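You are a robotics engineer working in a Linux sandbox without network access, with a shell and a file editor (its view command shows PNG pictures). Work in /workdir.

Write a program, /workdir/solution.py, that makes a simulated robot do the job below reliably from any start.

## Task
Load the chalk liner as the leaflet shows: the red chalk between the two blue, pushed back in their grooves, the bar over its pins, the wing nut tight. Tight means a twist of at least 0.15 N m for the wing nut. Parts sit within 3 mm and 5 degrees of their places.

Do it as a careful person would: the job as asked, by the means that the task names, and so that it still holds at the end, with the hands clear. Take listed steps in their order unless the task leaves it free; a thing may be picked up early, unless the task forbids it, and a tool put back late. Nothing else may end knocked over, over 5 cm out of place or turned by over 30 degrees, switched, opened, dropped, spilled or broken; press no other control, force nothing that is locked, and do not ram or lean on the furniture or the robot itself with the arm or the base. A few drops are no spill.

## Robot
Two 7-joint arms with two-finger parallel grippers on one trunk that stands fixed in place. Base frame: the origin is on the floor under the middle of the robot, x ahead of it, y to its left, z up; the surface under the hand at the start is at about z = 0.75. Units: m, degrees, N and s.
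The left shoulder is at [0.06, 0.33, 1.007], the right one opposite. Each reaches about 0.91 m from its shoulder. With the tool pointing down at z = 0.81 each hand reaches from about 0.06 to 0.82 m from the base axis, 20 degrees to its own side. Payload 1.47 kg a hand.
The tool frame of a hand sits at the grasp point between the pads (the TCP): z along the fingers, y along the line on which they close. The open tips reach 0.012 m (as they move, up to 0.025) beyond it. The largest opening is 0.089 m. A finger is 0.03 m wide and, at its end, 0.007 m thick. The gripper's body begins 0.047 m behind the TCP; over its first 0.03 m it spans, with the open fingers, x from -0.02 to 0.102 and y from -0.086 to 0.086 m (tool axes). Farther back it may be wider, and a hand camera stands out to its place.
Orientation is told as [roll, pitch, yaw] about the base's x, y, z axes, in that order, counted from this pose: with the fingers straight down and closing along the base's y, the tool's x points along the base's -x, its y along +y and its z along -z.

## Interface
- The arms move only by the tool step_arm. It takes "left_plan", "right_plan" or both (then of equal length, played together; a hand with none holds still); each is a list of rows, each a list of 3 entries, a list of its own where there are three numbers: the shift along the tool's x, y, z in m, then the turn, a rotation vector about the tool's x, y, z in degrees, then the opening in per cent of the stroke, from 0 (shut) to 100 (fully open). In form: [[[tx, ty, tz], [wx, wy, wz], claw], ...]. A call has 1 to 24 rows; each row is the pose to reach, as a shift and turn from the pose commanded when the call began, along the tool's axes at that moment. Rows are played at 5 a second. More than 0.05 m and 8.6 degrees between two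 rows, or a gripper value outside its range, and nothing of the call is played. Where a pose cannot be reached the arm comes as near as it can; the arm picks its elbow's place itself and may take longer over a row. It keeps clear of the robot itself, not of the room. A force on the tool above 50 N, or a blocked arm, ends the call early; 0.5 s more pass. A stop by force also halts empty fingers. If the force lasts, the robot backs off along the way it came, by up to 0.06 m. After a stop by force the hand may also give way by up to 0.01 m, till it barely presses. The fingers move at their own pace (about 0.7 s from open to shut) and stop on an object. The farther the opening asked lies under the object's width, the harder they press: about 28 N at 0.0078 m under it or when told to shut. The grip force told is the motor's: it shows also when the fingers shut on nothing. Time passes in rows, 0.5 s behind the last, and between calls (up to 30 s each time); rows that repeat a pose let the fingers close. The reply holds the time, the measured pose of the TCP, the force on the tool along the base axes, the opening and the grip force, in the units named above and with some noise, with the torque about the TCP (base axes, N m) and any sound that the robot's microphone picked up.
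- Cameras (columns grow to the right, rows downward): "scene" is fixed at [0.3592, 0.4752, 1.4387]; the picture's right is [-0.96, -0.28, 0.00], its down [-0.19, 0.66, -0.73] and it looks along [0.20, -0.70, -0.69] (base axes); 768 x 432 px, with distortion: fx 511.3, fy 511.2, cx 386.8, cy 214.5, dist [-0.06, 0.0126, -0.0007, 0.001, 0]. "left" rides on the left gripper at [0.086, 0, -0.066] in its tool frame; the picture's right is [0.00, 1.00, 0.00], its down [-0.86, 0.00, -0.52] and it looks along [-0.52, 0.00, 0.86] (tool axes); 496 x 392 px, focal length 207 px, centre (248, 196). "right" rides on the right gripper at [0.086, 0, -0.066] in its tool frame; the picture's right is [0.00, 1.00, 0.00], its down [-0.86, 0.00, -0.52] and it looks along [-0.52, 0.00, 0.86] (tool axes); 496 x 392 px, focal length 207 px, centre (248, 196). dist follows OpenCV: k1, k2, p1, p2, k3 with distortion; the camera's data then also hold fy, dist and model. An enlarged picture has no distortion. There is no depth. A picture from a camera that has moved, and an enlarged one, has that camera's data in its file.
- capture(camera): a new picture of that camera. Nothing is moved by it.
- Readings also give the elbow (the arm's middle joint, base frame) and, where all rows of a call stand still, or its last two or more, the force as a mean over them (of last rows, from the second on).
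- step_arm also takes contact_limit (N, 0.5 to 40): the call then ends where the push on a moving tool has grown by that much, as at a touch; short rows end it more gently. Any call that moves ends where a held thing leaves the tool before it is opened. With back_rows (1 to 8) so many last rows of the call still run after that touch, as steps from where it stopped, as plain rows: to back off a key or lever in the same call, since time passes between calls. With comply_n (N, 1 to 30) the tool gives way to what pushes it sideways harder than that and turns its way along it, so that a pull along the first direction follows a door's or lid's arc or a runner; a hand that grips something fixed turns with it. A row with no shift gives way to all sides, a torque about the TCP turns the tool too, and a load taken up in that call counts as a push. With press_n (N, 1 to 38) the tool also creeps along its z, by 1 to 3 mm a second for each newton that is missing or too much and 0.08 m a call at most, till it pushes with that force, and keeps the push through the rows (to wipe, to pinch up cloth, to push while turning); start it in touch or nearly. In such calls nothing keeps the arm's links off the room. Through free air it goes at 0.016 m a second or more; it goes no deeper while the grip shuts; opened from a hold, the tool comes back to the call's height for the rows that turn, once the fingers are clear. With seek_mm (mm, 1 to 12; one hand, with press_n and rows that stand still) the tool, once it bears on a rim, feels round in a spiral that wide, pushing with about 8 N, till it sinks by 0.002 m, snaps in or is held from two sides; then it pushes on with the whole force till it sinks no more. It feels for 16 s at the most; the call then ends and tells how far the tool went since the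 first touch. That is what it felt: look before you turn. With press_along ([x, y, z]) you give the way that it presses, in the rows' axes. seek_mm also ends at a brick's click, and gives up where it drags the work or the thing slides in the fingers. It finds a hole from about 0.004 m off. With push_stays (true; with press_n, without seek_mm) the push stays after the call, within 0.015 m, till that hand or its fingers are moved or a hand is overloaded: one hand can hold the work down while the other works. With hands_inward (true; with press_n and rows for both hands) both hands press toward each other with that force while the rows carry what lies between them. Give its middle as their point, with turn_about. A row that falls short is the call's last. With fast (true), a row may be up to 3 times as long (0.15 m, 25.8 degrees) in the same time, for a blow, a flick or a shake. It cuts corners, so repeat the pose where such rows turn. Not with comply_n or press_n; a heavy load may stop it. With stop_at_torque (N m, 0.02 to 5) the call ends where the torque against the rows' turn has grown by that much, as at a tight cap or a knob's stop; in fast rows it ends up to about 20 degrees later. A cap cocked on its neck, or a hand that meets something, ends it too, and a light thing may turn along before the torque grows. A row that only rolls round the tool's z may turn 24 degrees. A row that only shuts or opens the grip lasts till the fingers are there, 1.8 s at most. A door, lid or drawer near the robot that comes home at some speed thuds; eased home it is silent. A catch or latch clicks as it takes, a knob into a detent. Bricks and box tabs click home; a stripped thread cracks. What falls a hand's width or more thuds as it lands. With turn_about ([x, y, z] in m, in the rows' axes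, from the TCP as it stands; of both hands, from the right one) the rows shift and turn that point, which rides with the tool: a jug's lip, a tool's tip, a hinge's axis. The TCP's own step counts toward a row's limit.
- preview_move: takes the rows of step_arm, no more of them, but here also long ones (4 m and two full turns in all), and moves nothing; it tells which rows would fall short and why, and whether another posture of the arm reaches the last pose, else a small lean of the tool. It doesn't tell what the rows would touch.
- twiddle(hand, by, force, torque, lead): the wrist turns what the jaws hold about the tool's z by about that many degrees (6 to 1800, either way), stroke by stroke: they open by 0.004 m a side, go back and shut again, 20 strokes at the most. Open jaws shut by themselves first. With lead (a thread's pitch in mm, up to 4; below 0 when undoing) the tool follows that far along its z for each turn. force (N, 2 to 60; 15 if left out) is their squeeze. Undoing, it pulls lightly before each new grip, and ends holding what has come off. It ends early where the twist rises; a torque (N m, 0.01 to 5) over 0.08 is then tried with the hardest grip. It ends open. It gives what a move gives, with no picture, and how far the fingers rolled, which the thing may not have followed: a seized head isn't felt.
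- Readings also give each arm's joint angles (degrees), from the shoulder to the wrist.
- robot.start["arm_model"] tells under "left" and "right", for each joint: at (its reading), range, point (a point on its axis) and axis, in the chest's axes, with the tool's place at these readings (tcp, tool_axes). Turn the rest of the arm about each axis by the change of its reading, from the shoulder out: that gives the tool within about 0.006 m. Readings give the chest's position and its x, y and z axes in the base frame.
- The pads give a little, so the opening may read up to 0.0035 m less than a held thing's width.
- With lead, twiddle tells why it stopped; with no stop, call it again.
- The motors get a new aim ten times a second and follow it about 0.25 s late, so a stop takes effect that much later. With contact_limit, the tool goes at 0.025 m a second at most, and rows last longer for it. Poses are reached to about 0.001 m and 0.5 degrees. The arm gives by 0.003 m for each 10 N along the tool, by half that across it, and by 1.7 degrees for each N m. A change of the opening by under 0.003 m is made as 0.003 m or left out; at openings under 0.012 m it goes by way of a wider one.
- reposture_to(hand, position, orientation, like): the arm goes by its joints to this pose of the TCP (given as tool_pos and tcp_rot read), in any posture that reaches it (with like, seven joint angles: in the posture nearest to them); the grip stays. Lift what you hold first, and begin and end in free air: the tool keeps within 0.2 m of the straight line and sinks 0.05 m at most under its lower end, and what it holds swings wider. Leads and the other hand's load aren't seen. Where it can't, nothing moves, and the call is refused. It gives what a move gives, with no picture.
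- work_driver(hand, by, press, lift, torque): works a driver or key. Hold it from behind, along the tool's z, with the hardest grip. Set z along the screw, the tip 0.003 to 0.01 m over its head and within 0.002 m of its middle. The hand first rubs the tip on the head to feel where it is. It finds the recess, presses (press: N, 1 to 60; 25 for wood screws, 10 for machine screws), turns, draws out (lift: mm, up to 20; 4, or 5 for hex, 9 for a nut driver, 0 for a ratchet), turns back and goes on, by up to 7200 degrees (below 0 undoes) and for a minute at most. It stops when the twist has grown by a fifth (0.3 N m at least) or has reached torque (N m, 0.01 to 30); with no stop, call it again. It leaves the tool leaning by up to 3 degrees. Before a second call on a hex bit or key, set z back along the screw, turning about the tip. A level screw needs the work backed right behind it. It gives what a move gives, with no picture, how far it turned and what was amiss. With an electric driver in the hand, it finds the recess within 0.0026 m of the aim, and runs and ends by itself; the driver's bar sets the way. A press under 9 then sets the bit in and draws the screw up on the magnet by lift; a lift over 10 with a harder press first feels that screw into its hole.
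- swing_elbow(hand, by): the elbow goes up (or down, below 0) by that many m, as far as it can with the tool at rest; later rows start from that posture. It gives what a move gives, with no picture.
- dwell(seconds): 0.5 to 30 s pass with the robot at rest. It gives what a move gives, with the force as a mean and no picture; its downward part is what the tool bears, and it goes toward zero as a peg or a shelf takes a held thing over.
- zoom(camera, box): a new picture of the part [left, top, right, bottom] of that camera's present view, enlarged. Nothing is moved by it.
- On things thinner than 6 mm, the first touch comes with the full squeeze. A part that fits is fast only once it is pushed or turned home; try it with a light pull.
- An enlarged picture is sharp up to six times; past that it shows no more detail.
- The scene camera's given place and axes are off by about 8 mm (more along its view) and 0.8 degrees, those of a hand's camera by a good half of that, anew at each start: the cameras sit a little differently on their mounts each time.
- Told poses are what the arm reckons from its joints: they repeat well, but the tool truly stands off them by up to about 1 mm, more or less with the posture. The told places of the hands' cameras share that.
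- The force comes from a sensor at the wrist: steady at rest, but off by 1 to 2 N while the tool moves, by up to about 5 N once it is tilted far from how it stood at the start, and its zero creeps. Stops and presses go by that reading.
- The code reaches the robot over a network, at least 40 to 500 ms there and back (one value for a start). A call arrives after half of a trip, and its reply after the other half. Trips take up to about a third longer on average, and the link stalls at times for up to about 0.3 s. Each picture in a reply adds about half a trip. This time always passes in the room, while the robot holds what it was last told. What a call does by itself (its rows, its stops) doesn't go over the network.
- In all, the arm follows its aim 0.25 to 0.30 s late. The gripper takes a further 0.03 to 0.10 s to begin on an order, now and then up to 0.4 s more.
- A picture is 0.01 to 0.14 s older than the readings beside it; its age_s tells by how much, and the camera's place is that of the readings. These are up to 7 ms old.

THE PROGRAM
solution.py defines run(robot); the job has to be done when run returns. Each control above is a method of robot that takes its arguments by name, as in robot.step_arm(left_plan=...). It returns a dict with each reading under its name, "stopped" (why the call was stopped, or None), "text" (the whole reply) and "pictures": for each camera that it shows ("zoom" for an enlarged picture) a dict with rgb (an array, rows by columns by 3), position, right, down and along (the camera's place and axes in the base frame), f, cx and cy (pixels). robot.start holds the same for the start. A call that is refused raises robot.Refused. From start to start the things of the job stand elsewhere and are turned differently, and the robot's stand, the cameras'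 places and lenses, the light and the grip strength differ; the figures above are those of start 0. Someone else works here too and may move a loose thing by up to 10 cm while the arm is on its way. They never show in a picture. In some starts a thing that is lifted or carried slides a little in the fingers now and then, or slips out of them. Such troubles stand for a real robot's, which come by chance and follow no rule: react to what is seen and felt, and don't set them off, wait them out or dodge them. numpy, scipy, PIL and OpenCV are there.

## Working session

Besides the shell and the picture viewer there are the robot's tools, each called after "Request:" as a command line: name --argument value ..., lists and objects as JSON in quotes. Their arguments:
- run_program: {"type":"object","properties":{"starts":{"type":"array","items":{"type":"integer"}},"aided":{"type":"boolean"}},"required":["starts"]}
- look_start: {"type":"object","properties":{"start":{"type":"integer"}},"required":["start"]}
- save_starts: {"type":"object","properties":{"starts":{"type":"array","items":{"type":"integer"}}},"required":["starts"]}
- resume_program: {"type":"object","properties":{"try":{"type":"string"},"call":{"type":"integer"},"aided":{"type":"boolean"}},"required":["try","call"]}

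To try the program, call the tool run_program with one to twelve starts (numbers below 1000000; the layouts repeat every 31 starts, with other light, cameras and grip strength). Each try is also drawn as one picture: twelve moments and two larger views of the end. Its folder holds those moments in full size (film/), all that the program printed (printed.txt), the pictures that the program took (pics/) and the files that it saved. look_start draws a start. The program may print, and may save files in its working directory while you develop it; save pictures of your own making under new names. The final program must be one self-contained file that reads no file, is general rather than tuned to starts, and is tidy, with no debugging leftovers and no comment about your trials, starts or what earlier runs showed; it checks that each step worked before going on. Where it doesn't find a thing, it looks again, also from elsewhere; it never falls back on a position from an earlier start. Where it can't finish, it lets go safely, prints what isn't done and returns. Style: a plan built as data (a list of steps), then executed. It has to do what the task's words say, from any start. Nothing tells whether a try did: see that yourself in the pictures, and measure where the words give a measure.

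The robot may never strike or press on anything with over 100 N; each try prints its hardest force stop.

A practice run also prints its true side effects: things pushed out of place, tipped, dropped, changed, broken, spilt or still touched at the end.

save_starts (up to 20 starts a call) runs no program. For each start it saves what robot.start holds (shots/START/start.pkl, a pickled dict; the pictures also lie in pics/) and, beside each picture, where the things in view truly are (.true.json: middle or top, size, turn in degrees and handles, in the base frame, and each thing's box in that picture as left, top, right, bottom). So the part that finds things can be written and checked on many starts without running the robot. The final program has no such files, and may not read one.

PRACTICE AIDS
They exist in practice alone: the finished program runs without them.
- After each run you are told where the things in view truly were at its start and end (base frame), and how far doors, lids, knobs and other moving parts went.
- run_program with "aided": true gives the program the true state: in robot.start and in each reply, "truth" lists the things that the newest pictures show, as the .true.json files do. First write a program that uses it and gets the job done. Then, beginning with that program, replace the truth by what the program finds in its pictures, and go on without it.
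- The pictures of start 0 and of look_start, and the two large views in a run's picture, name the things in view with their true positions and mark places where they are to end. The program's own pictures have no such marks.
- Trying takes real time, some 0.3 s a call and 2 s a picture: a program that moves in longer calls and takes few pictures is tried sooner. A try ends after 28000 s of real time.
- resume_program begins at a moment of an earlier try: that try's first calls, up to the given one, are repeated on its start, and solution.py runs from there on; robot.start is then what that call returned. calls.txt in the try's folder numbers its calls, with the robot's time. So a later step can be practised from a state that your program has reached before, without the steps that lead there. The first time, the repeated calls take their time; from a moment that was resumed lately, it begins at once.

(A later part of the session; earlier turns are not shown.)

```bash
cd /workdir; cat dev/src/d_parts.py dev/src/e_cell.py
```

```text
# ---------------------------------------------------------------------------------- parts

# A way to hold a part: a point between the pads and the closing line in the part's frame, the width
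# there, by how much less the jaws are asked to open, how far the fingertips may reach beyond that
# point (mm), how poor a hold it is, by how much the part may shift in it (slacks for a fit), by how
# much the jaws may lean against the line, and how far the point may be from the pads' middle (mm).
Hold = namedtuple("Hold", "point line width squeeze depths cost shifts leans asides",
                  defaults=(0, ((3, 1.5, 2, 1.5, 3, 1.5), (9, 1.5, 6, 3, 20, 3)),
                            (0, 5, -5, 10, -10), (0, 6, -6, 10.5, -10.5, 12, -12)))
GOOD_FIT = 0.45


class Part:
    """A loose thing: its shape, the ways to hold it, and where it was last seen.

    ups are the directions in its frame that point up when it rests; feet are the points under
    which it is borne.
    """
    shape, holds, symmetries, ups, feet = None, (), (np.eye(4),), (Z,), None

    def __init__(self, name, colour=None):
        self.name, self.colour, self.pose = name, colour, None

    @property
    def place(self):
        return apply(self.pose, self.shape.middle)

    def tidy(self, pose, up=Z):
        """Of the poses that look alike, the one that is most nearly right side up."""
        return pose

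    def put(self, pose, level):
        """The pose lowered or raised till the part rests on what is under it."""
        return raised(pose, level(apply(pose, self.feet)) - self.bottom(pose))

    def bottom(self, pose):
        return apply(pose, self.shape.points)[:, 2].min()

    def rests(self, pose, level):
        """The poses next to this one in which the part would rest, the nearest first."""
        ups = np.unique([(same[:3, :3] @ up).round(6) for up, same in product(self.ups, self.symmetries)], axis=0)
        ups = sorted(ups @ pose[:3, :3].T, key=lambda up: -up[2])
        middle = apply(pose, self.shape.middle)
        return [self.put(frame(middle, rot(swing(up, Z))) @ frame(-middle) @ pose, level)
                for up in ups if up is ups[0] or angle_between(up, ups[0]) < 25]

    def shown(self, views, pose, others):
        """Whether the pictures show the part's colour where it should be."""
        return True

    def blobs(self, views, level, sizes):
        """Middle and direction of the patches of the part's colour, the likeliest in size first."""
        found = []
        for view in views:
            mask = cv2.GaussianBlur(self.colour(view.rgb), (0, 0), view.f / 300) > 0.4
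            mask = cv2.morphologyEx(mask.astype(np.uint8), cv2.MORPH_CLOSE, np.ones((3, 3), np.uint8),
                                    iterations=round(view.f / 200))
            count, labels, stats, _ = cv2.connectedComponentsWithStats(mask)
            for label in np.nonzero(stats[1:, cv2.CC_STAT_AREA] > 25)[0] + 1:
                pixels = np.argwhere(labels == label)[:, ::-1]
                pixels = pixels[::1 + len(pixels) // 2000]
                points = view.on_level(pixels, level(None) + 7 * MM)
                points = view.on_level(pixels, level(points[::1 + len(points) // 30], 75) + 7 * MM)
                axes = np.linalg.eigh(np.cov(points[:, :2].T))[1][:, ::-1]
                low, high = np.percentile(points[:, :2] @ axes, (1, 99), axis=0)
                misfit = np.abs(np.log((high - low + MM) / sizes)).sum()
                if misfit < 1.8 and norm(points[0] - view.eye) < 0.5:
                    found.append((misfit, np.r_[axes @ (low + high) / 2, points[0, 2]], azimuth(axes[:, 0])))
        return [blob[1:] for blob in sorted(found, key=lambda blob: blob[0])]

    def outlines(self, views, level, heights, yaws):
        """Poses at which the part's outline, seen from above, matches edges in the pictures."""
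        pitch, poses = 1.5 * MM, []
        flat = self.shape.at[:, 2] > self.face - 0.9 * MM
        flat &= (self.shape.at[:, 2] < self.face + 0.2 * MM) & (np.abs(self.shape.along[:, 2]) < 0.1)
        marks, along = self.shape.at[flat] - self.shape.middle, self.shape.along[flat]
        size = int(norm(marks[:, :2], axis=1).max() / pitch) + 4

        def draw(yaw):
            cells = np.rint(apply(turn(z=yaw), marks)[:, :2] / pitch).astype(int) + size
            twice = 2 * (np.arctan2(along[:, 1], along[:, 0]) + np.radians(yaw))
            patterns = np.zeros((2, 2 * size + 1, 2 * size + 1), np.float32)
            for pattern, wave in zip(patterns, (np.cos(twice), np.sin(twice))):
                np.add.at(pattern, tuple(cells.T), wave / len(marks))
            return patterns

        for view, height in product(views, heights):
            height += level(None) + self.face - self.shape.low[2]
            rim = view.on_level(box((0, view.rgb.shape[1]), (0, view.rgb.shape[0]), (0,))[:, :2], height)
            low, high = (np.clip(end, view.eye - 0.27, view.eye + 0.27)[:2] for end in (rim.min(0), rim.max(0)))
            layers = edge_directions(*view.from_above(view.rgb, low, ((high - low) / pitch).astype(int) + 1,
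                                                      pitch, height))
            for score, x, y, yaw in best_matches(layers, draw, yaws, low, pitch, 2):
                pose = shift(x, y, height - self.face) @ turn(z=yaw) @ shift(*-self.shape.middle[:2])
                poses.append((score, pose))
        return [pose for _, pose in sorted(poses, key=lambda entry: -entry[0])]


class Chalk(Part):
    shape, symmetries = CHALK, (np.eye(4), turn(z=180))
    feet = np.arange(-30, 31, 3)[:, None] * X * MM
    holds = [Hold(x * MM * X, Y, 2 * CHALK_RADIUS, 4 * MM, (6.5, 3.2), cost)
             for x, cost in ((28, 0), (-28, 0), (35.5, 0.3), (-35.5, 0.3), (0, 0))]

    def tidy(self, pose, up=Z):
        side = unit(np.cross(up, pose[:3, 0]))
        return frame(pose[:3, 3], np.c_[pose[:3, 0], side, np.cross(pose[:3, 0], side)])

    def shown(self, views, pose, others):
        axis, shares = apply(pose, np.arange(-37, 38, 2)[:, None] * X * MM), []
        for view in views:
            points = axis[view.sees(axis, others)]
            if len(points):
                shares += list(self.colour(view.sample(view.rgb, view.project(points)[None]))[0] > 0.3)
        return len(shares) > 8 and np.mean(shares) > 0.9

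    def guesses(self, views, level):
        for middle, yaw in self.blobs(views, level, np.array([80, 11]) * MM):
            yield [self.put(frame(middle) @ turn(z=yaw), level)]


class Bar(Part):
    shape, face = BAR, BAR_HALF[2]
    feet = box(np.arange(-40, 41, 5), (-19.5, 19.5), (0,)) * MM
    holds = [Hold(np.zeros(3), Y, 2 * BAR_HALF[1], 8 * MM, (6.5, 2.2))]

    def tidy(self, pose, up=Z):
        return pose if pose[:3, 2] @ up > 0 else pose @ turn(y=180)

    def guesses(self, views, level):
        for pose in self.outlines(views, level, (-BOARD_THICKNESS, 0, 8 * MM), range(0, 180, 3)):
            yield [self.put(pose @ turn(z=yaw), level) for yaw in (0, 180)]


class Nut(Part):
    """It stands on its foot, lies on the tops of its wings, or lies on its hub, rolled to some degree."""
    shape, symmetries, feet = NUT, (np.eye(4), turn(z=180)), np.array([(0, 0, 4.5 * MM)])
    ups = [Z, rot(X * -30)[:, 1], *(rot(Z * roll)[:, 1] for roll in (0, 16, -16, 24, -24))]
    pinch = Hold(np.array([0, 0, 13.5]) * MM, Y, 2.8 * MM, 2.8 * MM, (3.2,), 0, ((0, 1, 4, 1, 0, 1),))
    loosely = ((3, 1.5, 2, 3, 3, 3), (5, 1.5, 5, 17, 20, 10))
    tips = Hold(WING_TIP[2] * Z, X, 2 * WING_TIP[0], 7 * MM, (7, 5.2, 3.7), 1, loosely, (0,))
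    ends = Hold(NUT.middle, Z, NUT.high[2], 7 * MM, (5.4, 4.2), 1.5, loosely, (0, 5, -5), (0,))
    holds = [pinch, tips, ends]

    def bottom(self, pose):
        """A wing's tip does not count: it may hang over an edge."""
        return apply(pose, NUT.points[np.abs(NUT.points[:, 0]) < 12 * MM])[:, 2].min()

    def shown(self, views, pose, others):
        inner, shares = apply(pose, box((-13, -9, 0, 9, 13), (0,), (7, 8, 9)) * MM), []
        for view in views:
            points = inner[view.sees(inner, others)]
            if len(points):
                shares += list(self.colour(view.sample(view.rgb, view.project(points)[None]))[0] > 0.2)
        return not shares or np.mean(shares) > 0.25

    def guesses(self, views, level):
        rests = [turn(z=yaw) @ turn(*swing(up, Z))
                 for up in self.ups[:5] for yaw in range(0, 360 if up[1] else 180, 30)]
        for middle, _ in self.blobs(views, level, np.array([34, 17]) * MM):
            yield [self.put(frame(middle) @ rest @ frame(-NUT.middle), level) for rest in rests]


class Holder(Part):
    shape, face = HOLDER, HOLDER_TOP
    feet = box((-40, 40), (-60, 0), (0,)) * MM
    holds = [Hold(np.array([0, 38, 8]) * MM, X, 23.5 * MM, 8 * MM, (5,))]

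    def guesses(self, views, level):
        for pose in self.outlines(views, level, (MAT_TOP,), range(0, 360, 3)):
            yield [self.put(pose, level)]


# --------------------------------------------------------------- the workplace and its things

TABLE_ABOUT = 0.75
LOOKING_HEIGHT, OVERVIEW_HEIGHT = 0.10, 0.19
# How far a fit may move a thing: three shifts (mm) and three turns (degrees).
RESTING, TUMBLED = (5, 5, 0.3, 0.6, 0.6, 5), (5, 5, 7, 14, 14, 5)
Load = namedtuple("Load", "hand part held grip")


def around(shape, pose, margin):
    """Points that enclose a shape with a margin."""
    return np.vstack([apply(pose, shape.points) + margin * way for way in (X, -X, Y, -Y)])


class Cell:
    """The two hands, what is known of the things, and the ways to look at them and move among them."""

    def __init__(self, robot):
        self.robot = robot
        self.right, self.left = self.hands = Hand(robot, "right"), Hand(robot, "left")
        self.board = None
        self.holder, self.bar, self.nut = Holder("holder"), Bar("bar"), Nut("wing nut", brass)
        self.chalks = [Chalk("blue chalk", blue), Chalk("red chalk", red), Chalk("blue chalk", blue)]
        self.parts = [self.holder, *self.chalks, self.bar, self.nut]
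        self.parked = set()
        self.load = None
        self.clamped = False

    def things(self, *but):
        if self.load:
            self.load.part.pose = self.load.hand.pose @ self.load.held
        return [(BOARD, self.board)] + [(part.shape, part.pose) for part in self.parts
                                        if part.pose is not None and part not in but]

    def level(self, part, points, share=100):
        """The height of what may lie under this part at these points; with none, the board's."""
        if points is None:
            return self.board[2, 3]
        above = self.parts[[type(other) for other in self.parts].index(type(part)):]
        heights = [shape.height(apply(inv(pose), points)) + pose[2, 3] for shape, pose in self.things(*above)]
        return max(np.percentile(np.max(heights, axis=0).clip(min=0), share, method="lower"),
                   self.board[2, 3] - BOARD_THICKNESS)

    def room(self, tool, opening, *but):
        """The least room around the hand at this pose; the gripper's body has to keep farther off."""
        least = np.inf
        for shape, pose in [(SURROUNDINGS, self.board), *self.things(*but)]:
            least = min(least, gap(fingers_at(opening), tool, shape, pose),
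                        gap(GRIPPER, tool, shape, pose, 25 * MM) - 6 * MM)
            if least < 0:
                break
        return least

    # ---- moving about

    def passable(self, hand, start, goal):
        """Whether the straight way between two poses is within reach and clear of everything."""
        carried = self.load[1:2] if self.load else ()
        for tool in hand.route(start, goal, 0.02)[::-2]:
            if hand.spare_reach(tool) < 2 * MM or self.room(tool, max(hand.asked, hand.opening), *carried) < 7 * MM:
                return False
            if carried and any(gap(carried[0].shape, tool @ self.load.held, shape, pose) < 10 * MM
                               for shape, pose in self.things(*carried)):
                return False
        return True

    def travel(self, hand, goal, within=2 * MM):
        """Brings a hand to a pose over the things, on the lowest way that is clear."""
        for other in self.hands:
            if other is not hand or (hand.cramped and not self.load):
                self.park(other)
        self.parked.discard(hand)
        lowest = self.board[2, 3] + (0.064 if self.load else 0.075)
        for lift, inward in product(np.arange(0, 0.16, 0.012), (0, 0.06)):
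            ends = [raised(end, max(0, lowest + lift - end[2, 3])) for end in (hand.pose, goal)]
            vias = [hand.drawn_in(end, inward) for end in ends] if inward else []
            way = [ends[0], *vias, ends[1]]
            if all(self.passable(hand, a, b) for a, b in zip(way, way[1:])):
                break
        else:
            way = [hand.drawn_in(raised(end, max(0, lowest + 0.1 - end[2, 3]))) for end in (hand.pose, goal)]
        step = 0.02 if self.load else 0.04
        for pose in way:
            if min(norm(hand.pose - pose), norm(goal - pose)) > MM:
                hand.go(pose, 8 * MM, step)
        hand.go(goal, within, step)

    def park(self, hand):
        """Takes a hand up and aside, out of the other one's way, with the arm in a roomy posture."""
        if hand in self.parked:
            return
        rest = tool_pose(hand.shoulder + (0.39, -0.17 * hand.sense, 0), -90 * hand.sense)
        if hand.place[2] < TABLE_ABOUT + 0.15:
            hand.move(raised(hand.pose, 0.05))
            hand.move(hand.drawn_in(raised(hand.pose, 0.06), 0.05))
        hand.move(rest)
        if hand.joints[1] < 30 or hand.cramped or hand.off(rest)[0] > 0.02:
            hand.reposture(rest)
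        if hand.off(rest)[0] > 0.02:
            raise Setback(f"the {hand.side} hand does not get out of the way")
        self.parked.add(hand)

    def viewpoint(self, hand, target, height):
        """A pose from which the hand's camera looks down on a point, and how poor it is."""
        options = []
        for yaw in range(0, 360, 20):
            wish = tool_pose(target + height * Z, yaw) @ shift(x=-0.45 * height)
            tool = hand.drawn_in(wish)
            x, y, z = apply(inv(tool @ CAMERA), target)
            if hand.can(tool) and self.room(tool, STROKE) > 10 * MM:
                options.append((abs(hand.wrist_at(tool) - hand.wrist) / 200 + norm(tool - wish) / 0.04
                                + 4 * max(0, abs(x / z) - 0.5) + 8 * max(0, abs(y / z + 0.3) - 0.35), tool))
        return min(options, key=lambda option: option[0], default=(np.inf, None))

    def look_at(self, target, height):
        """Brings the handiest camera over a point; gives its hand."""
        options = [(*self.viewpoint(hand, target, height), hand) for hand in self.hands]
        _, tool, hand = min(options, key=lambda option: option[0] + 1.5 * (option[2] in self.parked))
        if tool is None:
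            raise Setback("no camera can be brought there")
        hand.asked = STROKE
        self.travel(hand, tool, 10 * MM)
        return hand

    # ---- finding things

    def possible(self, part, pose):
        """Whether the part could lie there: not on the leaflet, and not where its twin is."""
        place = apply(pose, part.shape.middle)
        x, y, _ = apply(inv(self.board), place)
        twins = [other for other in self.parts
                 if other is not part and other.name == part.name and other.pose is not None]
        return (-0.35 < x < BOARD.high[0] and abs(y) < 0.42
                and all(norm((other.place - place)[:2]) > 8 * MM for other in twins))

    def fit(self, part, views, pose, slack):
        """The part's fit at rest near a pose; it may turn out to lie higher or aslant."""
        others = self.things(part)
        rests = part.rests(pose, partial(self.level, part))
        found = max((fit(views, part.shape, rest, slack, others, part.colour)
                     for rest in (rests if slack is RESTING else rests[:1])), key=lambda one: one.score)
        aslant = np.abs(apply(rests[0], part.shape.points) - apply(pose, part.shape.points)).max() > 2 * MM
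        if found.score < 0.52 and (aslant or found.score > 0.2) and slack is RESTING and part is not self.holder:
            tumbled = fit(views, part.shape, pose if aslant else found.pose, TUMBLED, others, part.colour)
            found = tumbled if tumbled.score > found.score + 0.12 else found
        if found.count < 25 or not part.shown(views, found.pose, others) or not self.possible(part, found.pose):
            return found._replace(score=0.0)
        return found._replace(pose=part.tidy(found.pose))

    def candidates(self, part, views):
        """Fits of the part anywhere in the pictures, the best first."""
        groups = (group for group in part.guesses(views, partial(self.level, part)) if self.possible(part, group[0]))
        found = []
        for group in islice(groups, 5):
            slack = (*RESTING[:5], 16) if len(group) > 2 else RESTING
            found.append(max((self.fit(part, views, pose, slack) for pose in group), key=lambda one: one.score))
        return sorted(found, key=lambda one: -one.score)

    def still_there(self, part, view):
        """Brings the part's pose up to date if the picture shows it about where it was."""
        found = self.fit(part, [view], part.pose, RESTING)
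        if found.score > GOOD_FIT:
            self.update(part, found.pose)
        return found.score > GOOD_FIT

    def update(self, part, pose):
        """Notes a part's new pose; what lies on the holder goes along with that."""
        if part is self.holder and part.pose is not None:
            carried = self.load.part if self.load else None
            for other in self.parts[1:]:
                if other.pose is not None and other is not carried:
                    x, y, z = apply(inv(part.pose), other.place)
                    if abs(x) < 0.045 and -0.075 < y < 0 and GROOVE_FLOOR < z:
                        other.pose = pose @ inv(part.pose) @ other.pose
        part.pose = pose

    def follow_board(self, view):
        """Keeps up with the board, which lies loose on the table."""
        found = fit([view], MAT, self.board, (6, 6, 0.1, 0.1, 0.1, 2), self.things()[1:], green)
        if found.count < 40:
            return
        if found.score < GOOD_FIT:
            rough = find_mat([view], self.board[2, 3] + MAT_TOP)
            found = fit([view], MAT, rough.pose, (15, 15, 0.1, 0.1, 0.1, 4), self.things()[1:], green)
        moved = norm(apply(found.pose, MAT.points) - apply(self.board, MAT.points), axis=1).max()
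        if found.score > GOOD_FIT and moved > 3 * MM:
            self.board = shift(*found.pose[:2, 3], self.board[2, 3]) @ turn(z=azimuth(found.pose[:3, 0]))

    def confirm(self, part):
        """Takes a close look where the part is thought to be; tells whether it was found there."""
        for _ in range(2):
            aim = part.place
            hand = self.look_at(aim, LOOKING_HEIGHT)
            view = hand.close_up(around(part.shape, part.pose, 18 * MM))
            found = [self.fit(part, [view], part.pose, RESTING)]
            if found[0].score < 0.6 or (part is self.nut and part.pose[2, 2] < 0.9):
                found += self.candidates(part, [view])[:1]
            best = max(found, key=lambda one: one.score)
            if best.score < GOOD_FIT:
                return False
            self.update(part, best.pose)
            if norm(part.place - aim) < 12 * MM:
                break
        return True

    def locate(self, part):
        """Finds a part: where it was last seen, else around there, else all over the workplace."""
        last = [] if part.pose is None else [part.place]
        if last and self.confirm(part):
            return
        spots = apply(self.board, [(x, y, 0) for x in (0.02, -0.17) for y in (-0.2, 0, 0.2)])
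        spots = sorted(spots, key=lambda spot: norm(spot - (last or [self.board[:3, 3]])[0]))
        for spot in [*last, *spots]:
            view = self.look_at(spot, OVERVIEW_HEIGHT).picture()
            self.follow_board(view)
            for found in self.candidates(part, [view])[:2]:
                if found.score > 0.3:
                    self.update(part, found.pose)
                    if self.confirm(part):
                        return
        part.pose = None
        raise Setback(f"the {part.name} is nowhere to be seen")
```

```bash
cd /workdir; cat dev/src/f_handle.py
```

```text
# ------------------------------------------------------------------- picking up, putting down

# tool: the pose in which the part is taken; held: the part's pose in the tool's frame after that.
Grip = namedtuple("Grip", "cost tool held hold opening")
HOVER = 30 * MM
NUT_LEAN = 22       # a nut let go at this angle from upright falls onto its foot


def grips(part, pose, holds):
    """Ways to take the part as it lies, the best first; whether they are free is not yet known."""
    found = []
    for hold, side in product(holds, (1, -1)):
        point, line = apply(pose, hold.point), side * pose[:3, :3] @ hold.line
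        if abs(line[2]) > 0.48:
            continue
        across = unit(np.cross(line, -Z))
        square = frame(axes=np.c_[across, line, np.cross(across, line)])
        for tilt, lean in product((0, 6, -6, 12, -12, 24, -24, 36, -36, -48, -60), hold.leans):
            axes = square @ turn(x=lean) @ turn(y=tilt)
            squared = frame(point, rot(swing(line, axes[:3, 1]))) @ frame(-point) @ pose
            for aside, (rank, depth) in product(hold.asides, enumerate(hold.depths)):
                tool = frame(point) @ axes @ shift(-aside * MM, 0, depth * MM - tip_reach(hold.width))
                held = part.tidy(inv(tool) @ squared, -Z)
                cost = (hold.cost + abs(tilt) / 12 + abs(lean) / 7 + 0.4 * rank + 0.03 * abs(aside)
                        + 0.4 * (abs(aside) > 11) + (apply(held, part.shape.middle)[0] < -15 * MM))
                found.append(Grip(cost, tool, held, hold, hold.width + 10 * MM))
    return sorted(found, key=lambda grip: grip.cost)


def able_hands(cell, *tools):
    """The hands that can come down to all of these poses, the one that is at work first."""
    return [hand for hand in sorted(cell.hands, key=lambda hand: hand in cell.parked)
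            if all(hand.can(tool) and hand.can(raised(tool, HOVER)) for tool in tools)]


def plan(cell, part, pose, goals, suits=None):
    """The best (hand, grip, goal) that takes the part from this pose to one of the goals, or None."""
    for grip in filter(suits, grips(part, pose, part.holds)):
        if able_hands(cell, grip.tool) and free(cell, part, grip, grip.tool):
            for hand, goal in product(able_hands(cell, grip.tool), goals):
                tool = goal @ inv(grip.held)
                if hand.can(tool) and hand.can(raised(tool, HOVER)) and free(cell, part, grip, tool):
                    return hand, grip, goal
    return None


def free(cell, part, grip, tool, margin=0.7 * MM):
    """Whether the fingers have room to come down at this pose, and to shut."""
    return cell.room(tool, grip.hold.width, part) > margin and all(
        cell.room(raised(tool, height), grip.opening, part) > margin + height / 8 for height in (0, 8 * MM, HOVER))


def lay_bys(cell, part, rests):
    """Poses in which the part could be put down on the free table in front of the board."""
    poses = []
    for y, yaw, rest in product((0.06, -0.03, 0.15), range(0, 360, 30), rests):
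        pose = cell.board @ shift(-0.16, y) @ turn(z=yaw) @ rest @ frame(-part.shape.middle)
        pose = raised(pose, cell.board[2, 3] - BOARD_THICKNESS - part.bottom(pose))
        if all(gap(part.shape, pose, *thing) > 12 * MM for thing in cell.things(part)):
            poses.append(pose)
    return poses


def ledges(cell):
    """Poses in which the nut lies on the board's front edge, its lower wing sticking out over it.

    The pads end short of the fingertips, so only there can they get behind that wing's tip.
    """
    nut, poses = cell.nut, []
    for y, side, same in product((0.07, 0.135, -0.15), (90, -90), nut.symmetries):
        pose = cell.board @ shift(BOARD.low[0] + 11.5 * MM, y) @ turn(y=-16) @ turn(x=side) @ same
        pose = raised(pose, cell.board[2, 3] - nut.bottom(pose))
        if all(gap(NUT, pose, *thing) > 12 * MM for thing in cell.things(nut)[1:]):
            poses.append(pose)
    return poses


def straddle(cell, part, hand, grip):
    """Lowers the open fingers round the part, looking once more from above it and once down there.

    Gives the part's pose in the tool's frame as it will be when they are shut.
    """
    def look():
        before = apply(part.pose, grip.hold.point)
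        if not cell.still_there(part, hand.close_up(around(part.shape, part.pose, 10 * MM))):
            raise Setback(f"the {part.name} is no longer where it was")
        if abs(part.pose[2, :3] @ grip.hold.line - planned[2, :3] @ grip.hold.line) > 0.2:
            raise Setback(f"the {part.name} has rolled")
        return apply(part.pose, grip.hold.point) - before

    hand.asked, planned = grip.opening, part.pose
    cell.travel(hand, raised(grip.tool, HOVER))
    moved, point = look(), apply(part.pose, grip.hold.point)
    tool = frame(point) @ turn(z=rotvec(part.pose @ inv(planned))[2]) @ frame(moved - point) @ grip.tool
    if not free(cell, part, grip, tool, -0.5 * MM):
        raise Setback(f"there is no room beside the {part.name}")
    hand.go(raised(tool, 14 * MM), 0.7 * MM)
    if hand.feel(tool, 3) and hand.place[2] > tool[2, 3] + 1.5 * MM:
        raise Setback(f"the fingers met something on their way to the {part.name}")
    moved = look()
    if norm(moved) > 3.5 * MM:
        raise Setback(f"the {part.name} has moved")
    return frame((moved + tool[:3, 3] - hand.place) @ tool[:3, :3] * (1, 0, 1)) @ grip.held


def shut(hand, part, grip, least):
    """Shuts the fingers, which have to stop between the least width and the planned one."""
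    hand.jaws(grip.hold.width - grip.hold.squeeze)
    if not hand.holding or not least < hand.opening < grip.hold.width + 1.5 * MM:
        hand.jaws(grip.opening)
        raise Setback(f"the fingers did not shut on the {part.name}")


def lift(cell, load):
    cell.load = load
    if load.hand.feel(raised(load.hand.pose, 15 * MM), 6, step=4 * MM):
        raise Setback(f"the {load.part.name} does not come up")


def pick(cell, part, hand, grip):
    held = straddle(cell, part, hand, grip)
    shut(hand, part, grip, grip.hold.width - 4 * MM)
    lift(cell, Load(hand, part, held, grip))
    check_load(cell)


def check_load(cell, view=None):
    """Makes sure that the part is still in the fingers, and measures how it sits there."""
    hand, part, held, grip = cell.load
    others = cell.things(part)[1:]
    if not hand.holding:
        raise Setback(f"the {part.name} has left the fingers")
    view = view or hand.close_up(around(part.shape, hand.pose @ held, 8 * MM))
    found = max((fit([view], part.shape, view.tool @ held, slack, others, part.colour, view.tool[:3, :3],
                     grip.hold.point) for slack in grip.hold.shifts), key=lambda one: one.score)
    if found.score < 0.33:
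        raise Setback(f"the {part.name} sits oddly in the fingers")
    cell.load = cell.load._replace(held=part.tidy(inv(view.tool) @ found.pose, -Z))
    part.pose = hand.pose @ cell.load.held


def let_go(cell):
    """Opens the fingers and takes the hand up off the part."""
    hand, part, held, grip = cell.load
    cell.load = None
    part.pose = part.rests(part.tidy(hand.pose @ held), partial(cell.level, part))[0]
    hand.jaws(grip.opening)
    hand.move(raised(hand.pose, HOVER), 10 * MM)


def set_down(cell):
    """Lowers what is carried till it touches what is under it, and lets go."""
    hand, part, held, _ = cell.load
    above_table = part.bottom(hand.pose @ held) - cell.board[2, 3] + BOARD_THICKNESS
    hand.feel(raised(hand.pose, -above_table - 3 * MM), 2.5, step=2.5 * MM)
    let_go(cell)


def put_down(cell, goal):
    """Takes what is carried to a pose on the table or the board."""
    hand, part = cell.load[:2]
    cell.travel(hand, raised(goal, 22 * MM) @ inv(cell.load.held))
    check_load(cell)
    tool = goal @ inv(cell.load.held)
    if not hand.can(tool) or cell.room(tool, hand.opening, part) < -MM:
        tool = frame(goal[:3, 3] - part.pose[:3, 3]) @ hand.pose
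    hand.move(raised(tool, 10 * MM), 5 * MM)
    set_down(cell)


def carry_to_table(cell):
    """Takes what is held over a free spot of the table, turning it as little as it can."""
    hand, part, held, _ = cell.load
    hand.move(raised(hand.pose, HOVER), 10 * MM)
    spots = lay_bys(cell, part, [frame(axes=(hand.pose @ held)[:3, :3])])
    tools = [tool for tool in (raised(spot, HOVER) @ inv(held) for spot in spots)
             if hand.can(tool) and cell.room(raised(tool, 3 * MM - HOVER), hand.opening, part) > 0]
    if tools:
        cell.travel(hand, min(tools, key=lambda tool: hand.off(tool)[1]))


def scoop(cell, part):
    """Takes a part that offers no proper hold to the table, between jaws from any side that has room."""
    holds, middle = [], part.feet.mean(axis=0)
    for yaw in range(0, 180, 10):
        line = rot(Z * yaw)[:, 0] @ part.pose[:3, :3]
        along = (part.shape.points - middle) @ line
        width = np.ptp(along)
        if width < 70 * MM:
            holds.append(Hold(middle + line * (along.max() - width / 2), line, width, width, (5.2, 3.5),
                              width / (20 * MM), leans=(0,)))
    for grip in grips(part, part.pose, holds):
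        if able_hands(cell, grip.tool) and free(cell, part, grip, grip.tool):
            hand = able_hands(cell, grip.tool)[0]
            held = straddle(cell, part, hand, grip)
            shut(hand, part, grip, 2 * MM)
            lift(cell, Load(hand, part, held, grip))
            carry_to_table(cell)
            set_down(cell)
            return
    raise Setback(f"the {part.name} lies where no hand can take it")


def set_aside(cell, part, seats=(), suits=None):
    """Moves the part to the table, to where it can be taken for one of the seats.

    A nut that lies on its side is stood up there, if need be by way of the board's edge.
    """
    if part is cell.nut and part.pose[2, 2] < 0.7:
        standing = lay_bys(cell, part, [turn(x=lean) for lean in (NUT_LEAN, -NUT_LEAN)])
        move = plan(cell, part, part.pose, standing, tips_only) or plan(cell, part, part.pose, ledges(cell))
    else:
        handy = (pose for pose in lay_bys(cell, part, [np.eye(4)])
                 if not seats or plan(cell, part, pose, seats, suits))
        move = plan(cell, part, part.pose, list(islice(handy, 16)))
    if move:
        pick(cell, part, *move[:2])
        put_down(cell, move[2])
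    else:
        scoop(cell, part)


def fetch(cell, part, seats, suits):
    """Takes the part with a grip that suits one of its seats on the holder, and gives that seat."""
    for _ in range(8):
        cell.locate(part)
        goals = [cell.holder.pose @ seat for seat in seats]
        move = plan(cell, part, part.pose, goals, suits)
        if move:
            pick(cell, part, *move[:2])
            return inv(cell.holder.pose) @ move[2]
        set_aside(cell, part, goals, suits)
    raise Setback(f"the {part.name} could not be taken so as to fit")


def tips_only(grip):
    return grip.hold is Nut.tips
```

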